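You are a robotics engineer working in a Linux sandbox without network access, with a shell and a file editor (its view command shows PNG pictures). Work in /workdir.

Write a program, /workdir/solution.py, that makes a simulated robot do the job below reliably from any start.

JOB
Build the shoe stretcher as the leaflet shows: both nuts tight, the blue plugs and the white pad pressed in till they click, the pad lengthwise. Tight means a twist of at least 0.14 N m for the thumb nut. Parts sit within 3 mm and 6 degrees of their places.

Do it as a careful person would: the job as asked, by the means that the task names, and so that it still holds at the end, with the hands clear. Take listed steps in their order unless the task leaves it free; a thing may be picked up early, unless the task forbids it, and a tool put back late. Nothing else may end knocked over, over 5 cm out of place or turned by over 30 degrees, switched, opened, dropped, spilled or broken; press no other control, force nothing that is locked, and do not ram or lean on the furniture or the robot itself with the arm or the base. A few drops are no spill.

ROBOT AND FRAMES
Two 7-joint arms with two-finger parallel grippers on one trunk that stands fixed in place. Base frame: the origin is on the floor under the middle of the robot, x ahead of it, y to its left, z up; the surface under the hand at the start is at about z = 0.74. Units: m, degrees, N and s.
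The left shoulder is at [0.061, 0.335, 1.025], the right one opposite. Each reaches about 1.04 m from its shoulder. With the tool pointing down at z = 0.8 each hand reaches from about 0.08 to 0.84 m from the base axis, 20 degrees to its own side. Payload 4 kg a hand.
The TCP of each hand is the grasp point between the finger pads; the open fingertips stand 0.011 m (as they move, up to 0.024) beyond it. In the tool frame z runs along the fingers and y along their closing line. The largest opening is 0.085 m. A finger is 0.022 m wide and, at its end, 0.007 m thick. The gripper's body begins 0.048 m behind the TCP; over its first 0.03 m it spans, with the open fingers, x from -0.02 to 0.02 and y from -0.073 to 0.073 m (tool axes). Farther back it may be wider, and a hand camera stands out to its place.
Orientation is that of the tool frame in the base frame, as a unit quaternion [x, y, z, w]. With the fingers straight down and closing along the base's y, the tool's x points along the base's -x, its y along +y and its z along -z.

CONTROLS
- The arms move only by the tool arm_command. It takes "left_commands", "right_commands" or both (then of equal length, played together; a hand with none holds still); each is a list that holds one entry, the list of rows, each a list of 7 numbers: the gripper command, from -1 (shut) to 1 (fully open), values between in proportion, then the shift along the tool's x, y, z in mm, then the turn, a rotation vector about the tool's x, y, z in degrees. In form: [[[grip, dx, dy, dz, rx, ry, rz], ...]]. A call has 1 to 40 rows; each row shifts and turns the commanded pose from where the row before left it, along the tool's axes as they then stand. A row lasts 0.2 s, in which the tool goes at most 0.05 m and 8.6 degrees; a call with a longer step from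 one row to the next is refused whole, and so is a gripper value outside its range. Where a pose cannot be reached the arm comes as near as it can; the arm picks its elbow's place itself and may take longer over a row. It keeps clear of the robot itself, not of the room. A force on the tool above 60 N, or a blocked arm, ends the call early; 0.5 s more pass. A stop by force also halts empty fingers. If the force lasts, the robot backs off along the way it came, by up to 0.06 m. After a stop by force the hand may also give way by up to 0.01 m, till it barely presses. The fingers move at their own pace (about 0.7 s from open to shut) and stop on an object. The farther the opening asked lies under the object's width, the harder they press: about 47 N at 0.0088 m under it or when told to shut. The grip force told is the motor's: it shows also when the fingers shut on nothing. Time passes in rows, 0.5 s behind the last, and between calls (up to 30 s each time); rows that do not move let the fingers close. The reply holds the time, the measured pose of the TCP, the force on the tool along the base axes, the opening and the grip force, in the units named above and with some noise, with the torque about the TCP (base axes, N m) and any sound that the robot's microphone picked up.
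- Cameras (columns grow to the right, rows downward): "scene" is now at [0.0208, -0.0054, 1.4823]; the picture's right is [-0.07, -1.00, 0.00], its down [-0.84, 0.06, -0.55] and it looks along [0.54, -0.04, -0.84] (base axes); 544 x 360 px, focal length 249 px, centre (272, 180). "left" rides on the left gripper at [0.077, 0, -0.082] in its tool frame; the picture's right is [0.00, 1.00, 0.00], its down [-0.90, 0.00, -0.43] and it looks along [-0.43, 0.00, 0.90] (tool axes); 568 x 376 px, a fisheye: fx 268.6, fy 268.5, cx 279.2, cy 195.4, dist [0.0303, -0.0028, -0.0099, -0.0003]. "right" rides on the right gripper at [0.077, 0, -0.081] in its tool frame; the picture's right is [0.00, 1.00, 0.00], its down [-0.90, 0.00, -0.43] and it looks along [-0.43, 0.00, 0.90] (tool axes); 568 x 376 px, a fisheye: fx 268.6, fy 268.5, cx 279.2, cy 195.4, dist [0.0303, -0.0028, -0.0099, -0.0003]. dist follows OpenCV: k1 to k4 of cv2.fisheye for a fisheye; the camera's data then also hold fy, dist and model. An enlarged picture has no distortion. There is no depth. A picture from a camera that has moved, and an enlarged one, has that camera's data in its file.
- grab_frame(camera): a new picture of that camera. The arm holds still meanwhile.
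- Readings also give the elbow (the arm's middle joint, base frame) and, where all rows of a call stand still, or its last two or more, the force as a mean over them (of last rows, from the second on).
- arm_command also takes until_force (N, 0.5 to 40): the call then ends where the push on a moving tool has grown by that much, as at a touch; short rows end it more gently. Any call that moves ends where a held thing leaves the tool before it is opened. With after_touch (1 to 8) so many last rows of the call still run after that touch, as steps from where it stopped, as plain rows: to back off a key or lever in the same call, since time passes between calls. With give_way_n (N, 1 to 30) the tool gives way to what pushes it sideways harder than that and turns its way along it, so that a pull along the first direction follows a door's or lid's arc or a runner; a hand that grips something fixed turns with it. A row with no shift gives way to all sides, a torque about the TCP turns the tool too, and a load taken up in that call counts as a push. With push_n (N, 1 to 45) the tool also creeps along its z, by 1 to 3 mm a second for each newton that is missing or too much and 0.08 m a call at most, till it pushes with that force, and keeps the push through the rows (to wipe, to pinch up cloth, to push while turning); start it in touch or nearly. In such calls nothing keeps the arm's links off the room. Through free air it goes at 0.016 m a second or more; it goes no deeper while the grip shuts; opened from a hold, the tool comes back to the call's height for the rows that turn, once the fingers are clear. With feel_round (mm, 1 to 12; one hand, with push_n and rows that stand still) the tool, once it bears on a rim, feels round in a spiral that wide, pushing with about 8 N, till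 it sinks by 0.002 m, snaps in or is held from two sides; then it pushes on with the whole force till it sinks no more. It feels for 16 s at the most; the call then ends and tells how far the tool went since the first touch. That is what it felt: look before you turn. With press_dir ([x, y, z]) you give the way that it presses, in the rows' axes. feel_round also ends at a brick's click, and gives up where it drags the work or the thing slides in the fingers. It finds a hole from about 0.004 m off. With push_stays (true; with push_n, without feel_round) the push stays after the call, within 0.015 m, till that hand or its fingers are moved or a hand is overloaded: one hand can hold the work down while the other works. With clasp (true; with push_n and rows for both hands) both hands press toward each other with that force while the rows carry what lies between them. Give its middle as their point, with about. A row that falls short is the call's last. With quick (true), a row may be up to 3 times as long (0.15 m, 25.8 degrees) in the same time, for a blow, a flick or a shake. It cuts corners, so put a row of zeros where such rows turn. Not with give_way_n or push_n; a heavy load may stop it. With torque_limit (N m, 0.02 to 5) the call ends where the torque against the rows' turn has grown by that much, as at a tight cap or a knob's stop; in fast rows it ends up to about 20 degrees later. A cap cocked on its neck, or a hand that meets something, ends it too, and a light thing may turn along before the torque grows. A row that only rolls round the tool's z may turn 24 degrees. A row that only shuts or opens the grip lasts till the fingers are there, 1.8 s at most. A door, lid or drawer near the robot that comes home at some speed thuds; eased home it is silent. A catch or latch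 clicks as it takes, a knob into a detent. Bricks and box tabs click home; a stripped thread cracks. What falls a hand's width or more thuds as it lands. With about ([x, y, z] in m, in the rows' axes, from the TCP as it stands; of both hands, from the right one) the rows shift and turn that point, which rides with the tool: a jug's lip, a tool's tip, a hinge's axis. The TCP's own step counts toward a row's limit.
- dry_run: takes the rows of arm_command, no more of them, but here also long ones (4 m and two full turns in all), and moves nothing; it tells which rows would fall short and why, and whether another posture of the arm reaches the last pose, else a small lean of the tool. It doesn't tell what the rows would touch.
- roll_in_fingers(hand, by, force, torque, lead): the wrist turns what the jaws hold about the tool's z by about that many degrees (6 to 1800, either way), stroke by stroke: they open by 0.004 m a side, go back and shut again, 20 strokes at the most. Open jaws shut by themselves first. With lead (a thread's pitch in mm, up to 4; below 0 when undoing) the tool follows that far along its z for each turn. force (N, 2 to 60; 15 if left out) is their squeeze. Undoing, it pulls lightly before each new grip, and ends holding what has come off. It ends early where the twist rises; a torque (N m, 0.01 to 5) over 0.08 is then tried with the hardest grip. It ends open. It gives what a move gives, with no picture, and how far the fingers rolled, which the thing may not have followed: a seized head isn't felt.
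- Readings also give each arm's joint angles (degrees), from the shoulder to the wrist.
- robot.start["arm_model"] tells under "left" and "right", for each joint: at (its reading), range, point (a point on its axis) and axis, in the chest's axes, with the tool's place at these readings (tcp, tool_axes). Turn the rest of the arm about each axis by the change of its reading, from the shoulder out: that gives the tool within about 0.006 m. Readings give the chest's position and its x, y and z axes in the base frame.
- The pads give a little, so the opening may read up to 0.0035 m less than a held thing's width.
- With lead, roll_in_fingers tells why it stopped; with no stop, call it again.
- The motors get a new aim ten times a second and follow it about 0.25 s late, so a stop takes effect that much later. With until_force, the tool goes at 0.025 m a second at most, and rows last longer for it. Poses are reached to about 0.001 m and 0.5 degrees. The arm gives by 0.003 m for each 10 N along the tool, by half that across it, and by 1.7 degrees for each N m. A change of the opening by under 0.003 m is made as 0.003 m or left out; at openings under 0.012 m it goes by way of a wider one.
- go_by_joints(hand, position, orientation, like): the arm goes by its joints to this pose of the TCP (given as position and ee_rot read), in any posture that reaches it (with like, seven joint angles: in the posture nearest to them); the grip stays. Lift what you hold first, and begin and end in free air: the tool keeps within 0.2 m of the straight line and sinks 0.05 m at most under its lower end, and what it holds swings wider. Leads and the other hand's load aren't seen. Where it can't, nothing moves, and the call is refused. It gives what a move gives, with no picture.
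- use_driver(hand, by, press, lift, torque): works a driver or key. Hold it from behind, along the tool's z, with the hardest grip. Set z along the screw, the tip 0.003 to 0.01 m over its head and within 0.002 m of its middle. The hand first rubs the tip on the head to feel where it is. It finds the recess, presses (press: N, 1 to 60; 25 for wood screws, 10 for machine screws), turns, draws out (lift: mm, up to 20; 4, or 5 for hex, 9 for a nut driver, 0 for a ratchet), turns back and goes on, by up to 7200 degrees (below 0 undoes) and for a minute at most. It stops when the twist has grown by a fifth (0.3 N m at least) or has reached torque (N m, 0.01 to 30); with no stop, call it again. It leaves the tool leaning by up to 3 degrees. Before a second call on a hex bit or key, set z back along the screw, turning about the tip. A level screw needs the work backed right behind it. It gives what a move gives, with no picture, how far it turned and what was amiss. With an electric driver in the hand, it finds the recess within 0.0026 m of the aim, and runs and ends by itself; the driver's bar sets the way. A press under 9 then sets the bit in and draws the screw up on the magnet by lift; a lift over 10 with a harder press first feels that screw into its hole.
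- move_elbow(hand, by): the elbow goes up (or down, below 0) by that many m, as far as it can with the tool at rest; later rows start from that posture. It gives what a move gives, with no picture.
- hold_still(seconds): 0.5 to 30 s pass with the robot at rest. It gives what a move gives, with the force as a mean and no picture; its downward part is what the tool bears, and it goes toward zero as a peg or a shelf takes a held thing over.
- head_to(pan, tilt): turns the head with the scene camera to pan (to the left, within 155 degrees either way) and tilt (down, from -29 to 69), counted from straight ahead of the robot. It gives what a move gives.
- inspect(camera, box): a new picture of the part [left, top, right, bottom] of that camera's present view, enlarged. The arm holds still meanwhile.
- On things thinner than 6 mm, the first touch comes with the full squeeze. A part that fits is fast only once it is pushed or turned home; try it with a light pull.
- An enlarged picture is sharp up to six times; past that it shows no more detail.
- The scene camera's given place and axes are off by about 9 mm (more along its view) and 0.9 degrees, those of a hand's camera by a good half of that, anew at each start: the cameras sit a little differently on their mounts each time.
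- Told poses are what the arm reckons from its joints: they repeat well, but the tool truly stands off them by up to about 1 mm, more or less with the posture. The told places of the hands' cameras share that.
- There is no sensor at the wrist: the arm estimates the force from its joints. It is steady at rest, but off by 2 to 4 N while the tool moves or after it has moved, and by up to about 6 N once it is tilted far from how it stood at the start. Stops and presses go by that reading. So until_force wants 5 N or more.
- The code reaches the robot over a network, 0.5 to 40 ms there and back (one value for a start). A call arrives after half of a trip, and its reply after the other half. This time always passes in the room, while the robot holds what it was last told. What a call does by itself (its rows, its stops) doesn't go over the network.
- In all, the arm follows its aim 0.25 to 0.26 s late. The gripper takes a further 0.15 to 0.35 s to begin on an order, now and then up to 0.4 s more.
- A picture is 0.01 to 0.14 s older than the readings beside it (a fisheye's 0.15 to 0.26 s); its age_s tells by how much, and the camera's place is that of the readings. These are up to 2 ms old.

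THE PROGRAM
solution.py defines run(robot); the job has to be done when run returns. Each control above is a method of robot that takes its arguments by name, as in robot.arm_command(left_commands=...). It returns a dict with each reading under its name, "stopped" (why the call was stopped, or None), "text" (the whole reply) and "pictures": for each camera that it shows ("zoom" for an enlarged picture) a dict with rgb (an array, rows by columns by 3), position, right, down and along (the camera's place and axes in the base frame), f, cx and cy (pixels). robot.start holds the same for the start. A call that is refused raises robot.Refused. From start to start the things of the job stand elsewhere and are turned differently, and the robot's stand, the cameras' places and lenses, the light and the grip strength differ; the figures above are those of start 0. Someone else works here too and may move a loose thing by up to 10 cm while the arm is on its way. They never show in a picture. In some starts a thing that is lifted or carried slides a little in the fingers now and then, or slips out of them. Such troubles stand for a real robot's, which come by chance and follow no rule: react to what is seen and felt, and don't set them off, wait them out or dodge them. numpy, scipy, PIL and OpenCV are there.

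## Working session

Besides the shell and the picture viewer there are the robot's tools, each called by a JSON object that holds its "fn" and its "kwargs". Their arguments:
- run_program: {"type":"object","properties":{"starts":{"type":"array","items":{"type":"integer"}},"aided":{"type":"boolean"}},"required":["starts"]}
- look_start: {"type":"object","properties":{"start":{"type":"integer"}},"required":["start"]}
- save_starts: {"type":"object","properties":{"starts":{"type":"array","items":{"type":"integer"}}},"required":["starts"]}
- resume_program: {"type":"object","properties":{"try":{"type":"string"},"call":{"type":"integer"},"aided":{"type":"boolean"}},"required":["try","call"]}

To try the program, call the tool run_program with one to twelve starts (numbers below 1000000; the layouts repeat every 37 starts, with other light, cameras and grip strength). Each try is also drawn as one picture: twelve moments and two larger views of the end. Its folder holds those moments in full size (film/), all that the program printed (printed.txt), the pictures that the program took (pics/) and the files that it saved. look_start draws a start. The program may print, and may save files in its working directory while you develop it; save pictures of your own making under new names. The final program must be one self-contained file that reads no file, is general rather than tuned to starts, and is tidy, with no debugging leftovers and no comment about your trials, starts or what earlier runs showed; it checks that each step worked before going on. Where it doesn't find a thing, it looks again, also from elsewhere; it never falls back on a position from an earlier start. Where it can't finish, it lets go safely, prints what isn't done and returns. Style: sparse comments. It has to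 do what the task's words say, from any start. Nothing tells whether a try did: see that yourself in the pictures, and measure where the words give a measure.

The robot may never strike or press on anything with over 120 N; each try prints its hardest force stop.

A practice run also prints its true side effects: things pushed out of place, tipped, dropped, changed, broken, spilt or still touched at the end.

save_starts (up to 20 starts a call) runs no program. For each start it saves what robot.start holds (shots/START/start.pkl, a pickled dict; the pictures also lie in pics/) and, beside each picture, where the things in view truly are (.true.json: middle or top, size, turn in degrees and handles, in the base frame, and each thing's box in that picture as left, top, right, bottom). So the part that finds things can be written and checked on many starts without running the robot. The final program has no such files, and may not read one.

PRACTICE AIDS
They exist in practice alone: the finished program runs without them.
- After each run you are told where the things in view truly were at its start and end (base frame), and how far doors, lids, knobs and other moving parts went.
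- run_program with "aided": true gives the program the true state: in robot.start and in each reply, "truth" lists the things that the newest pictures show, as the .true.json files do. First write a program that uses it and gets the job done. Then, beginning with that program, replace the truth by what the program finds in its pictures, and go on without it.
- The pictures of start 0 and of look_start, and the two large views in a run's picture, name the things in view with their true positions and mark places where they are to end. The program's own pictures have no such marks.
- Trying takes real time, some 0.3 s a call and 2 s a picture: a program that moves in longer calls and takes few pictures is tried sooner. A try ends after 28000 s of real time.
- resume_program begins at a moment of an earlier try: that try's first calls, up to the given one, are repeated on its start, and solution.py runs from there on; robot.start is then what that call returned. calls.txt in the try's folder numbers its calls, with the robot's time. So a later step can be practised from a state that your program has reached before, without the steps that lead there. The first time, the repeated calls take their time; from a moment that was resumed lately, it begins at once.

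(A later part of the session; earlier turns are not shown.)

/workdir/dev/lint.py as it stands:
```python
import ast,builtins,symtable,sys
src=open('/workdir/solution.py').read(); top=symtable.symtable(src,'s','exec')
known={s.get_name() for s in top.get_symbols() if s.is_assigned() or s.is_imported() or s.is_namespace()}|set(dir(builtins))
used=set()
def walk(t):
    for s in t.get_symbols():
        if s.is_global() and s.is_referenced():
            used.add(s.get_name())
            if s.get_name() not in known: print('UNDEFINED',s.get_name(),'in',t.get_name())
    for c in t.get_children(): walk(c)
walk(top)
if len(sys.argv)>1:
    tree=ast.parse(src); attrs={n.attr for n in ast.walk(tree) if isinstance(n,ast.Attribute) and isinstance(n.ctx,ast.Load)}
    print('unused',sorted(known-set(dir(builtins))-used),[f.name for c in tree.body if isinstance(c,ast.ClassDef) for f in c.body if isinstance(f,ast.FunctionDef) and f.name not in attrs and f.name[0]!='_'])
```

```bash
cd /workdir && ls && ls dev src && wc -l src/*.py && cat build.sh final.sh resume.sh log.sh
```

```text
__pycache__
build.sh
dev
dev0.py
exp_base.py
final.sh
final_v1.py
final_v2.py
log.sh
mont.py
pics
quiet.py
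resume.sh
runs
shots
solution.py
src
src_v1
src_v2
src_v3
src_v4
src_v5
src_v6
start0
tr.py
v
dev:
ba.pkl
ba.py
e1.py
e2.py
e3.py
e4.py
e5.py
e6.py
ed.py
fing.py
fobs.pkl
from.py
lights.py
lint.py
mock.py
offers.py
raw.py
rec.py
show.py
side.py
slips.py
sum.sh
t_bar.py
t_conf.py
t_depth.py
t_find.py
t_flip.py
t_hem.py
t_hold.py
t_lost.py
t_mask.py
t_mem.py
t_pair.py
t_plan.py
t_plate.py
t_push.py
t_stud.py
t_swivel.py
t_tilt.py
t_world.py
t_z.py
tools.py
x_drop.py
x_dry.py
x_plug.py
x_refind.py
x_steady.py
x_survey.py
x_toe.py

src:
a_base.py
b_kin.py
c_vision.py
d_shapes.py
e_world.py
f_hand.py
g_plan.py
h_job.py
    89 src/a_base.py
    66 src/b_kin.py
   172 src/c_vision.py
   244 src/d_shapes.py
   262 src/e_world.py
   205 src/f_hand.py
   333 src/g_plan.py
   675 src/h_job.py
  2046 total
#!/bin/bash
# build.sh [dev files...]  -> solution.py
cd /workdir; cat src/*.py "$@" > solution.py; python3 -m py_compile solution.py && wc -l solution.py
python3 dev/lint.py
#!/bin/bash
cd /workdir; cat src/*.py | grep -vE '^\s*(dbg|state|heard|checkpoint)\(' | sed 's/Builder(Counted(robot))/Builder(robot)/' | python3 -c "
import sys,re
s=sys.stdin.read().rstrip()+'\n'
s=re.sub(r'\n+(# -{20,})',r'\n\n\n\1',s)
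sys.stdout.write(s)" > solution.py
python3 -m py_compile solution.py && wc -l solution.py && python3 dev/lint.py u
#!/bin/bash
# resume.sh RUNDIR TAG body.py : body defines run(robot) and may use restore(Counted(robot),BLOB)
cd /workdir; echo "BLOB='$(base64 -w0 $1/ck_$2.pkl)'" > /tmp/blob.py; ./build.sh dev/rec.py /tmp/blob.py $3; grep "checkpoint $2 " $1/out.txt || true
#!/bin/bash
# log.sh RUNDIR [grep pattern] : compact out.txt
grep -E "${2:-.}" $1/out.txt | sed -E 's/-0\.0([],])/0\1/g; s/\.0([],])/\1/g; s/, / /g; s/stretcher //; s/ +/ /g' | cut -c1-${W:-170}
```

```bash
cd /workdir && cat src/a_base.py src/b_kin.py src/c_vision.py
```

```text
"""Builds the shoe stretcher.

The hand cameras find the parts by fitting their outlines. The bar is put where both hands reach it, and the other
parts are fitted in the leaflet's order, each one checked by sight, touch or sound before the next.
"""
import collections
import contextlib
import functools
import itertools

import cv2
import numpy as np
from scipy import ndimage
from scipy.spatial import ConvexHull, cKDTree
from scipy.spatial.transform import Rotation

# Lengths are in mm, angles in degrees; poses are 4 x 4 matrices.
TABLE = 740.0
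HANDS = ("left", "right")
X, Y, Z = np.eye(3)


class Trouble(Exception):
    """A step went wrong and may be tried again; `lost` is a thing that has to be looked for first."""

    def __init__(self, text, lost=None):
        super().__init__(text)
        self.lost = lost


def unit(v):
    v = np.asarray(v, float)
    return v / np.maximum(np.linalg.norm(v, axis=-1, keepdims=True), 1e-12)


def shift(x=0.0, y=0.0, z=0.0):
    T = np.eye(4)
    T[:3, 3] = x, y, z
    return T


def turn(axis, degrees=1.0):
    T = np.eye(4)
    T[:3, :3] = cv2.Rodrigues(np.radians(np.asarray(axis, float) * degrees))[0]
    return T


def frame(origin, y, z):
    T = shift(*origin)
    T[:3, :3] = np.column_stack([np.cross(y, z), y, z])
    return T


def inv(T):
    return np.linalg.inv(T)


def apply(T, points):
    return np.asarray(points, float) @ T[:3, :3].T + T[:3, 3]


def rotvec(T):
    return Rotation.from_matrix(T[:3, :3]).as_rotvec(degrees=True)


def gap(A, B):
    return np.linalg.norm(A[:3, 3] - B[:3, 3]), np.linalg.norm(rotvec(inv(A) @ B))


def angle(a, b):
    return np.degrees(np.arccos(np.clip(unit(a) @ unit(b), -1, 1)))


def swing(a, b):
    return turn(unit(np.cross(a, b)), angle(a, b))


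def heading(v):
    return np.degrees(np.arctan2(v[1], v[0]))


def wrap(degrees):
    return (degrees + 180) % 360 - 180


def pointing_down(position, yaw):
    return shift(*position) @ turn(Z, yaw) @ turn(X, 180)


# ---------------------------------------------------------------- arms

UPPER_ARM, FOREARM, WRIST = 420.8, 314.3, 309.5
LIMITS = np.array([175.0, 126.0, 175.0, 145.0, 120.0, 117.0, 175.0])  # Joint 5 goes farther, but the wrist flips on the way.
SIDE = {"left": 1, "right": -1}
JOINT_SIGNS = {"left": np.array([-1, 1, 1, 1, 1, 1, 1]), "right": np.array([1, 1, -1, 1, -1, 1, -1])}
SWIVELS = np.arange(-100.0, 101.0, 5.0)


def shoulder(hand):
    return np.array([60.0, 330.0 * SIDE[hand], 1024.8])


def zyz(R, sign):
    return np.degrees(np.stack([np.arctan2(sign * R[:, 1, 2], sign * R[:, 0, 2]),
                                sign * np.arccos(np.clip(R[:, 2, 2], -1, 1)),
                                np.arctan2(sign * R[:, 2, 1], -sign * R[:, 2, 0])], 1))


def postures(hand, T):
    """Joint angles that give tool pose T, for each elbow swivel, with a cost (inf where unusable)."""
    S = shoulder(hand)
    span = T[:3, 3] - WRIST * T[:3, 2] - S
    d = np.linalg.norm(span)
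    n = len(SWIVELS)
    if not 265 < d < 724 or span[0] < 100:
        return np.zeros((n, 7)), np.full(n, np.inf)
    u = span / d
    up = unit(Z - u * u[2])
    out = np.outer(np.cos(np.radians(SWIVELS)), up) + np.outer(np.sin(np.radians(SWIVELS)), np.cross(up, u) * SIDE[hand])
    along = (d * d + UPPER_ARM ** 2 - FOREARM ** 2) / (2 * d)
    elbow = u * along + out * np.sqrt(UPPER_ARM ** 2 - along ** 2)
    upper, fore = elbow / UPPER_ARM, (span - elbow) / FOREARM
    hinge = unit(np.cross(upper, fore))
    bend = np.degrees(np.arccos((upper * fore).sum(1)))
    R3 = np.stack([np.cross(hinge, upper), hinge, upper], 2)
    R4 = np.stack([np.cross(hinge, fore), hinge, fore], 2)
    wrist = zyz(R4.transpose(0, 2, 1) @ (T[:3, :3] * [-1, -1, 1]), 1)
    q = np.column_stack([zyz(R3, 1), bend, wrist]) * JOINT_SIGNS[hand]
    room = LIMITS - np.abs(q)
    elbow += S
    cost = ((SWIVELS - 10) / 50) ** 2 + (np.clip(1 - room / 30, 0, None) ** 2).sum(1) * 3 + (max(d - 680, 0) / 35) ** 2
    # An upper arm that leans back past the vertical may come out with the shoulder flipped.
    forward = angle(u, Z) - np.degrees(np.arccos(along / UPPER_ARM))
    cost += (np.clip(1 - q[:, 5] / 25, 0, None) ** 2 + max(1 - forward / 25, 0) ** 2 * 2) * 4
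    bad = (forward < 4) | (room.min(1) < 6) | (elbow[:, 2] < TABLE + 230) | (elbow[:, 1] * SIDE[hand] > 700)
    bad |= (elbow[:, 1] * SIDE[hand] < 170) & (elbow[:, 0] < 220)
    return q, np.where(bad, np.inf, cost)


def strain(hand, T):
    return postures(hand, T)[1].min()


def best_posture(hand, T):
    q, cost = postures(hand, T)
    return q[cost.argmin()]


def outer_elbow(T):
    """The y out to which the right arm may swing its elbow at this tool pose."""
    q = postures("right", T)[0]
    swivel = min(20 + 48 * T[1, 2] + 0.2 * max(q[len(q) // 2, 6], 0), 70)
    return shoulder("right")[1] + UPPER_ARM * np.sin(np.radians(q[np.searchsorted(SWIVELS, swivel), :2])).prod()


# ---------------------------------------------------------------- pictures

CAMERA_AXES = frame([0, 0, 0], unit([-0.9028, 0, -0.43]), unit([-0.43, 0, 0.9028]))

# Weights on log RGB; each tone falls from the inside of an edge to its outside.
TONES = {"dark": (-0.33, -0.34, -0.33), "warm": (1.0, 0.0, -1.0), "blue": (-1.0, -0.4, 1.4), "red": (1.0, -1.0, 0.0),
         "pale": (1.6, 0.0, -1.2), "light": (0.33, 0.34, 0.33)}


class View:
    def __init__(self, picture, camera, tool, width):
        self.rgb = np.asarray(picture["rgb"])
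        self.f, self.centre = picture["f"], np.array([picture["cx"], picture["cy"]]) - 0.5
        self.camera, self.tool, self.width = camera, tool, width
        self.log = np.log(self.rgb.astype(np.float32) + 12)

    @property
    def eye(self):
        return self.camera[:3, 3]

    def project(self, points):
        c = (points - self.eye) @ self.camera[:3, :3]
        return c[..., :2] / np.maximum(c[..., 2:], 1.0) * self.f + self.centre

    def on_plane(self, pixels, z):
        ray = (np.asarray(pixels, float) - self.centre) / self.f @ self.camera[:3, :2].T + self.camera[:3, 2]
        return self.eye + ray * (z - self.eye[2]) / np.minimum(ray[..., 2:], -1e-3)

    def scale(self, point):
        return self.f / max((point - self.eye) @ self.camera[:3, 2], 20.0)

    def holds(self, pixels, margin=3):
        return ((pixels > margin) & (pixels < np.array(self.rgb.shape[1::-1]) - 1 - margin)).all(-1)

    @functools.lru_cache(maxsize=20)
    def tone(self, name, blur):
        return cv2.GaussianBlur(self.log if name == "edge" else self.log @ np.float32(TONES[name]), (0, 0), max(blur, 0.8))

    def fall(self, name, pixels, normals, blur):
        """How far the tone drops across each pixel along its normal; for "edge", how much the colour changes."""
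        step = normals * max(1.3 * blur, 1.5)
        flat = [(pixels + s).reshape(-1, pixels.shape[-2], 2).astype(np.float32) for s in (-step, step)]
        image = self.tone(name, round(blur * 2) / 2)
        inner, outer = (cv2.remap(image, f, None, cv2.INTER_LINEAR, borderMode=cv2.BORDER_REPLICATE) for f in flat)
        fall = np.linalg.norm(inner - outer, axis=-1) * 0.7 - 0.02 if name == "edge" else inner - outer
        return fall.reshape(pixels.shape[:-1])


def in_picture(view, T, edges):
    """Pixels and outward normals of edge samples (rows of point, tangent, outward) under pose T."""
    points = apply(T, edges[:, 0])
    pixels = view.project(points)
    normals = unit(view.project(points + 0.1 * edges[:, 1] @ T[:3, :3].T) - pixels)[:, ::-1] * [1, -1]
    outward = view.project(points + 0.1 * edges[:, 2] @ T[:3, :3].T) - pixels
    return points, pixels, normals * np.sign((normals * outward).sum(1))[:, None]


def sweep(outline, views, T, offsets, blur_mm):
    """Score the outline at pose T moved by each offset."""
    total, count = np.zeros(len(offsets)), 0
    for view in views:
        for tone, edges in outline(view, T):
            if len(edges):
                points, _, normals = in_picture(view, T, edges)
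                pixels = view.project(points + offsets[:, None])
                fall = view.fall(tone, pixels, normals, blur_mm * view.scale(points.mean(0)))
                total += (np.tanh(fall / 0.35) * view.holds(pixels)).sum(1)
                count += len(edges)
    return total / max(count, 1)


def nudged(T, step, pivot):
    return shift(*(pivot + step[:3])) @ turn(step[3:]) @ shift(*-pivot) @ T


def edge_errors(outline, views, T, pivot, reach):
    """For each visible edge sample: its distance to the edge in the picture, its contrast and its Jacobian."""
    rows = [np.zeros((0, 9))]
    for view in views:
        for tone, edges in outline(view, T):
            points, pixels, normals = in_picture(view, T, edges)
            keep = view.holds(pixels)
            if not keep.any():
                continue
            points, pixels, normals = points[keep], pixels[keep], normals[keep]
            scale = view.scale(points.mean(0))
            span = max(reach * scale, 2.5)
            steps = np.linspace(-span, span, 61)
            fall = view.fall(tone, pixels[:, None] + normals[:, None] * steps[:, None], normals[:, None], max(1.0, span / 20))
            best = (fall * (1 - 0.4 * (steps / span) ** 2)).argmax(1)
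            contrast = fall[np.arange(len(best)), best] * (best % 60 > 0)
            moves = np.concatenate([np.broadcast_to(np.eye(3), (len(points), 3, 3)),
                                    np.radians(np.cross(np.eye(3), (points - pivot)[:, None]))], 1)
            slope = ((view.project(points[:, None] + 0.01 * moves) - pixels[:, None]) * normals[:, None]).sum(2) * 100
            rows.append(np.column_stack([steps[best] / scale, contrast, np.full(len(best), scale), slope / scale]))
    rows = np.concatenate(rows)
    return rows[:, 0], rows[:, 1], rows[:, 2], rows[:, 3:]


def refine(outline, views, T, slack, reaches=(4, 2, 1, 0.7), pivot=None):
    """Pull an outline onto the pictures' edges. Returns the pose and the share of the outline that is confirmed."""
    start, total = T, np.zeros(6)
    pivot = T[:3, 3] if pivot is None else pivot
    stiffness = np.diag(1 / np.square(slack, dtype=float))
    share, tolerance = 0.0, max(0.5, np.linalg.norm(views[0].eye - pivot) / 300 * (len(views) > 1))
    for reach in reaches:
        error, contrast, scale, slope = edge_errors(outline, views, T, pivot + total[:3], reach)
        if len(error) < 10:
            return T, 0.0
        trust = np.clip(contrast / 0.2, 0, 1) ** 2 * min(1.0, 40 / len(error)) / 0.15 ** 2
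        step = np.zeros(6)
        for width in np.geomspace(reach, reach / 5, 6):
            weight = trust / (1 + ((error - slope @ step) / np.maximum(width, 0.6 / scale)) ** 2) ** 2
            step = np.linalg.solve(slope.T * weight @ slope + stiffness, slope.T @ (weight * error) - stiffness @ total)
        total += step
        T = nudged(start, total, pivot)
        share = np.mean((np.abs(error - slope @ step) < np.maximum(tolerance, 1.3 / scale)) & (contrast > 0.06))
    return T, share


def grid(*axes):
    return np.array(list(itertools.product(*axes)), float)


def line_edge(a, b, outward, count):
    a, b = np.array(a, float), np.array(b, float)
    return np.array([[a + (b - a) * t, unit(b - a), outward] for t in np.linspace(0, 1, count)])


# ---------------------------------------------------------------- the gripper

OPEN = 85.2
FINGER_BOXES = 12

# Edges of a fingertip: x across, y outward from the pad's face, z from the tip.
FINGER_EDGES = np.concatenate([line_edge(*edge, 12) for edge in (
    ((-6, 0.19, 0.34), (6, 0.19, 0.34), (0, -1, 1)),
    ((-10.93, 0.19, -6), (-10.93, 0.19, -35), (-1, -1, 0)),
    ((10.09, 1.5, -1.65), (10.09, 6, -1.65), (1, 0, 1)),
    ((11.13, 6.79, -5), (11.13, 6.79, -10), (1, 1, 0)),
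    ((11.13, 6.79, -14), (11.13, 6.79, -35), (-1, -1, 0)),
    ((-11.18, 0.5, -37.1), (-11.18, 2.8, -37.1), (-1, 0, -1)),
    ((10.92, 2, -37.1), (10.92, 6, -37.1), (0, 0, 1)),
    ((7.16, 13.76, -25), (7.16, 13.76, -34), (1, 1, 0)))])


def fingertip(width):
    """How far the fingertips stand beyond the TCP at this opening."""
    return np.sqrt(57.49 ** 2 - (width / 2 - 5.7) ** 2) - 33.0


def finger_outline(view, T):
    edges = FINGER_EDGES.copy()
    edges[:, 0] += [0, view.width / 2, fingertip(view.width)]
    return [("dark", np.concatenate([edges, edges * [1, -1, 1]]))]


def gripper_boxes(width):
    """The hand as boxes in the tool frame, each a low and a high corner: the two pads, the rest of the fingers, the body."""
    y, z = width / 2, fingertip(width)
    fingers = [((-11, y, z - 37), (11, y + 7, z)),
               ((-7.5, y + 7, z - 19), (7.5, y + 11, z - 12)),
               ((-7.5, y + 7, z - 42), (7.5, y + 14, z - 19)),
               ((-17, y + 1, z - 58), (17, y + 20, z - 42)),
               ((-12, y + 14, z - 66), (12, y + 36, z - 46)),
               ((-20, min(y, 22), -95), (20, max(y + 32, 60), z - 58))]
    boxes = [box for low, high in fingers
             for box in ((low, high), ((low[0], -high[1], low[2]), (high[0], -low[1], high[2])))]
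    return np.array(boxes + [((-20, -40, -100), (20, 40, -48)), ((-38, -42, -150), (38, 42, -78)), ((30, -20, -125), (102, 20, -72)),
                             ((-47, -47, -330), (47, 47, -140)), ((0, -48, -180), (80, 48, -135))], float)
```

```bash
cd /workdir && cat src/d_shapes.py
```

```text
# ---------------------------------------------------------------- shapes

def ray_span(planes, eye, points):
    """Where the rays from eye (0) to points (1) enter and leave a convex body."""
    rate = (points - eye) @ planes[:, :3].T
    with np.errstate(divide="ignore", invalid="ignore"):
        t = -(planes[:, :3] @ eye + planes[:, 3]) / rate
    return np.where(rate < 0, t, 0).max(1), np.where(rate >= 0, t, np.inf).min(1)


def behind_boxes(boxes, eye, points):
    t = (boxes[:, :, None] - eye) / (points - eye + 1e-9)
    enter, leave = t.min(1).max(2), t.max(1).min(2)
    return ((enter < leave) & (enter < 1) & (leave > 0)).any(0)


class Solid:
    """A convex body. With a tone, its silhouette is looked for in pictures."""

    def __init__(self, points, tone=None):
        hull = ConvexHull(points)
        self.tone, self.corners, self.faces = tone, hull.points[hull.vertices], hull.points[hull.simplices]
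        self.planes = np.unique(hull.equations.round(4), axis=0)
        folds = [(i, j, np.delete(hull.simplices[i], k)) for i, row in enumerate(hull.neighbors) for k, j in enumerate(row)
                 if i < j and not np.allclose(hull.equations[i], hull.equations[j], atol=1e-4)]
        self.sides = np.array([hull.equations[[i, j]] for i, j, _ in folds])
        self.ends = np.array([hull.points[ends] for _, _, ends in folds])

    def rim(self, eye, spacing):
        facing = self.sides @ np.append(eye, 1) > 0
        on_rim = facing[:, 0] != facing[:, 1]
        ends, outward = self.ends[on_rim], unit(self.sides[on_rim, :, :3].sum(1))
        run = ends[:, 1] - ends[:, 0]
        across = np.cross(run, unit(ends[:, 0] - eye))
        seen = np.append(0, np.cumsum(np.linalg.norm(across, axis=1) + 1e-6))
        place = np.interp(np.arange(spacing / 2, seen[-1], spacing), seen, np.arange(len(seen)))
        k = place.astype(int)
        outward = unit(across) * np.sign((across * outward).sum(1))[:, None]
        return np.stack([ends[k, 0] + run[k] * (place - k)[:, None], unit(run[k]), outward[k]], 1)

    def surface(self, spacing):
        points = []
        for a, b, c in self.faces:
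            n = int(max(np.linalg.norm(b - a), np.linalg.norm(c - a)) / spacing) + 1
            u, v = np.nonzero(np.add.outer(np.arange(n + 1), np.arange(n + 1)) <= n)
            points.append(a + np.outer(u / n, b - a) + np.outer(v / n, c - a))
        points = np.concatenate([self.corners, *points])
        return points[np.unique((points / spacing).round(), axis=0, return_index=True)[1]]


def circle(radius, count):
    a = np.arange(count) * 2 * np.pi / count
    return radius * np.column_stack([np.cos(a), np.sin(a)])


def block(x, y, z, tone=None):
    return Solid(grid(x, y, z), tone)


def loft(outline, levels, tone=None, T=np.eye(4)):
    """A solid from an outline scaled at each level (height, x scale, y scale)."""
    return Solid(apply(T, [(x * sx, y * sy, z) for z, sx, sy in levels for x, y in outline]), tone)


def lathe(profile, tone=None, T=np.eye(4), sides=20):
    return loft(circle(1, sides), [(z, r, r) for z, r in profile], tone, T)


def round_mark(tone, centre, radius, count=20, facing=1, hollow=False):
    out = np.column_stack([circle(1, count), np.zeros(count)])
    return tone, np.stack([centre + radius * out, np.cross(Z, out), -out if hollow else out], 1), Z * facing


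def path_mark(tone, corners, z, spacing):
    """Edges along a counterclockwise path on an upward face."""
    lines = []
    for a, b in itertools.pairwise(np.array([(x, y, z) for x, y in corners], float)):
        along, count = unit(b - a), int(np.linalg.norm(b - a) / spacing) + 2
        lines.append(line_edge(a + 2 * along, b - 2 * along, np.cross(along, Z), count))
    return tone, np.concatenate(lines), Z


class Shape:
    """`rests` are the faces it can lie on, from the usual to the most awkward; `spins` are the turns about z that leave it the same."""

    def __init__(self, name, colours, solids, marks=(), rests=(-Z,), spacing=3.0, spins=(0,), anchor=None):
        self.name, self.colours, self.solids, self.marks, self.spacing, self.spins = name, colours, solids, marks, spacing, spins
        self.corners = np.concatenate([solid.corners for solid in solids])
        self.centre = (self.corners.min(0) + self.corners.max(0)) / 2
        self.anchor = self.centre if anchor is None else np.array(anchor)
        self.radius = np.linalg.norm(self.corners - self.centre, axis=1).max()
        self.small = self.radius < 40
        self.cloud = np.concatenate([solid.surface(3 if self.radius < 200 else 12) for solid in solids])
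        self.rests = [self.lying_on(unit(down)) for down in rests]

    def lying_on(self, down):
        T = (turn(X, 180) if down[2] > 0.999 else swing(down, -Z)) @ shift(*-self.anchor)
        return shift(0, 0, -apply(T, self.corners)[:, 2].min()) @ T

    def edges(self, eye, plain=False):
        """What can be seen from eye, in the shape's frame, as (tone, samples); `plain` edges suit any background."""
        edge_on = self.small and abs(unit(eye)[2]) < 0.6
        found = [(solid.tone or "pale", solid.rim(eye, self.spacing), solid) for solid in self.solids if solid.tone or plain or edge_on]
        found += [(tone, edges, None) for tone, edges, facing in self.marks if unit(eye - edges[0, 0]) @ facing > 0.25]
        groups = {}
        for tone, edges, owner in found:
            for solid in self.solids:
                if solid is not owner and len(self.solids) > 1:
                    enter, leave = ray_span(solid.planes, eye, edges[:, 0] + 0.7 * edges[:, 2])
                    edges = edges[(enter > leave) | ((enter > 0.995) & (owner is None))]
            groups.setdefault("edge" if plain else tone, []).append(edges)
        return [(tone, np.concatenate(edges)) for tone, edges in groups.items()]


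ROUND = tuple(range(0, 360, 30))
STUD_X, STUD_Y, STUD_TOP, THREAD, DECK = 65.0, 24.0, 62.0, 11.0, 4.0
SOCKETS = {1: ((66.0, 6.0), (104.0, -2.0)), -1: ((64.0, -3.0), (108.0, 3.0))}


def make_bar():
    tops = [(x, y * side, z) for x, y, z in ((STUD_X, STUD_Y, STUD_TOP), (105, 24, 17), (-75, 14, 28)) for side in (1, -1)]
    pins = [lathe([(DECK, 3), (z - 1.5, 3), (z, 2)], T=shift(x, y), sides=10) for x, y, z in tops]
    forks = [block((x - 4, x + 4), (-7.5, 7.5), (DECK, 24)) for x in (-129, 93)]
    deck = [block((-135, 51), (-20, 20), (0, DECK)), block((51, 135), (-34, 34), (0, DECK))]
    return Shape("stretcher bar", "any white", deck + pins + forks,
                 [path_mark("pale", [(51.2, -21), (51.2, -33.8), (134.8, -33.8), (134.8, 33.8), (51.2, 33.8), (51.2, 21)], 3.8, 3),
                  path_mark("pale", [(50, 19.8), (-134.8, 19.8)], 3.8, 5), path_mark("pale", [(-134.8, -19.8), (50, -19.8)], 3.8, 5),
                  path_mark("pale", [(-134.8, 19.8), (-134.8, -19.8)], 3.8, 2), *(round_mark("edge", top, 2, 14) for top in tops)])


def make_spindle():
    T = turn(Y, 90)
    solids = [lathe([(-175.5, 8), (-169.5, 11), (-125.5, 11), (-119.5, 8)], "red", T),
              lathe([(-107.5, 7), (-102.5, 7)], "warm", T), lathe([(-119.5, 4), (140.5, 4)], None, T, 10),
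              lathe([(140.5, 6.4), (144, 6.4), (175.5, 2.7)], "warm", T)]
    shape = Shape("stretcher spindle", "red", solids, rests=[(0.026, 0, -1)], spacing=2, anchor=(-147.5, 0, 0))
    shape.rests.insert(0, shift(147.5, 0, 20))
    return shape


def make_toe(name, side):
    outline = [(0, 0), (0, 30), (40, 36.8), (72, 39), (98, 37), (123, 32), (143, 24), (156, 12), (160, 0)]
    levels = [(0, 0.985, 0.935), (5, 1, 1), (19, 0.99, 1), (28, 0.953, 0.955), (34, 0.89, 0.85)]
    marks = [round_mark("dark", [0, 0, 34], 3.4, 30), *(round_mark("dark", [x, 0, 0], 3.4, 12, -1) for x in (0, 40))]
    for x, y in SOCKETS[side]:
        marks += [round_mark("dark", [x, y, 34], 6.5), round_mark("dark", [x, y, 34], 2.9, 12)]
    return Shape(name, "wood", [loft([(x, y * side) for x, y in outline], levels, "warm", shift(-14, -16 * side))], marks,
                 rests=[-Z, -Y * side, Z, *grid((0.073, -0.069), [side], (0, 0.23))], spacing=5)


def make_heel():
    outline = [(x, y * side) for x, y in ((29, 27), (-9.5, 28), (-23.5, 22), (-29, 12)) for side in (1, -1)]
    levels = [(z, s, s) for z, s in ((0, 0.95), (5, 1), (30, 1), (40, 0.93), (46, 0.8))]
    marks = [round_mark("dark", [0, y, z], 3.6, 24, facing) for y in (14, -14) for z, facing in ((46, 1), (0, -1))]
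    return Shape("heel block", "wood", [loft(outline, levels, "warm", shift(-2.5))], marks,
                 rests=[-Z, X, -X, (0.026, 1, 0), (0.026, -1, 0), Z])


def make_spacer():
    marks = [round_mark(tone, [0, 0, z], r, count, facing) for z, facing in ((8, 1), (0, -1))
             for tone, r, count in (("pale", 8, 36), ("dark", 3.5, 18))]
    return Shape("spacer ring", "any speck grey", [lathe([(0, 8), (8, 8)], sides=24)], marks, [-Z, X], spacing=1.5, spins=ROUND)


def make_nut():
    marks = [round_mark("pale", [0, 0, 12], 10.75, 36), round_mark("dark", [0, 0, 12], 3.3, 24),
             round_mark("pale", [0, 0, 4], 10.75, 36, -1), round_mark("dark", [0, 0, 0], 3.3, 24, -1)]
    return Shape("thumb nut", "any speck brass", [lathe([(4, 10.75), (12, 10.75)], sides=24), lathe([(0, 7), (4, 7)])], marks,
                 [-Z, X, Z], spacing=1.5, spins=ROUND)


def make_pad():
    quarter = ((17, 0), (16.3, 4.2), (14, 7.4), (11.3, 8.9), (7.8, 9.5))
    outline = [(x * sx, y * sy) for x, y in quarter for sx in (1, -1) for sy in (1, -1)]
    levels = [(z, s, s) for z, s in ((0, 1), (8, 1), (12, 0.87), (14.5, 0.6))]
    return Shape("instep pad", "any speck grey", [loft(outline, levels, "pale"), lathe(STEM, "pale")],
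                 rests=[Z, Y, (0, 9, -8.1), (9, 0, -15.6)], spacing=1.5, spins=(0, 180))


STEM = [(-9, 1.4), (-7, 2.5), (0, 2.5)]
BAR, SPINDLE, HEEL, SPACER, NUT, PAD = make_bar(), make_spindle(), make_heel(), make_spacer(), make_nut(), make_pad()
TOES = LEFT_TOE, RIGHT_TOE = make_toe("left toe half", 1), make_toe("right toe half", -1)
PLATE = Shape("link plate", "black stain", [block((-10.9, 10.9), (-34.9, 34.9), (0, 4.8), "edge")],
              [round_mark("edge", [0, y, 4.8], 3.4, 12) for y in (STUD_Y, -STUD_Y)], spacing=2.5, spins=(0, 180))
PLUG = Shape("pressure plug", "blue", [lathe([(0, 8), (8, 8), (11.3, 6.2), (13, 3)], "blue"), lathe(STEM, "blue")],
             rests=[X, (9, 0, -6.6), Z], spacing=1.2, spins=ROUND)
RACK = Shape("rack", "wood", [block((-88, 88), (-19.5, 19.5), (0, 22), "warm")], spacing=6, spins=(0, 180))
CRADLE = Shape("cradle", "wood", [block((-16, 16), y, (0, 10), "warm") for y in ((-15, -9), (9, 15))], spacing=2, spins=(0, 180))
REST = Shape("spindle rest", "wood", [block((x - 8, x + 8), (-18, 18), (0, 21)) for x in (-93, 111)] + [block((-93, 111), (-7, 7), (0, 4))])
LEAFLET = Shape("leaflet", "any", [Solid([(x, y, z) for x, z in ((0, 0), (96, 265), (193, 0)) for y in (-210, 210)])],
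                [("pale", np.concatenate([line_edge((0, -205, 0), (0, 205, 0), -X, 40)]
                                         + [line_edge((2, y, 5), (33, y, 90), Y * y / 210, 12) for y in (-210, 210)]), unit([-1, 0, 1]))])


class Thing:
    """`seat` is its pose in the bar's frame once it is part of the stretcher; it is `fast` once snapped in or screwed down."""

    def __init__(self, shape, pose):
        self.shape, self.pose = shape, pose
        self.seat, self.fast = None, False

    @property
    def centre(self):
        return apply(self.pose, self.shape.centre)

    @property
    def cloud(self):
        return apply(self.pose, self.shape.cloud)

    @property
    def corners(self):
        return apply(self.pose, self.shape.corners)

    @property
    def height(self):
        """How far it lies above the table; the spindle's rest does not count."""
        return 0.0 if self.shape is SPINDLE else max(self.corners[:, 2].min() - TABLE, 0)

    def outline(self, screens=()):
        return outline_of(self.shape, screens, self.shape in (SPACER, NUT, PAD) and self.height > 3)

    def hides(self, eye, points):
        if not (np.linalg.norm(np.cross(unit(points - eye), self.centre - eye), axis=1) < self.shape.radius).any():
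            return False
        back = inv(self.pose)
        spans = [ray_span(solid.planes, apply(back, eye), apply(back, points)) for solid in self.shape.solids]
        return np.any([(enter < leave) & (enter < 1) for enter, leave in spans], 0)


def outline_of(shape, screens=(), plain=False):
    """The outline of a shape as far as the fingers and the things in `screens` leave it visible."""
    def outline(view, T):
        back, boxes = inv(view.tool), gripper_boxes(view.width)[:FINGER_BOXES + 2]
        groups = []
        for tone, edges in shape.edges(apply(inv(T), view.eye), plain):
            points = apply(T, edges[:, 0] + edges[:, 2])
            hidden = behind_boxes(boxes, apply(back, view.eye), apply(back, points))
            for thing in screens:
                hidden |= thing.hides(view.eye, points)
            groups.append((tone, edges[~hidden]))
        return groups
    return outline
```

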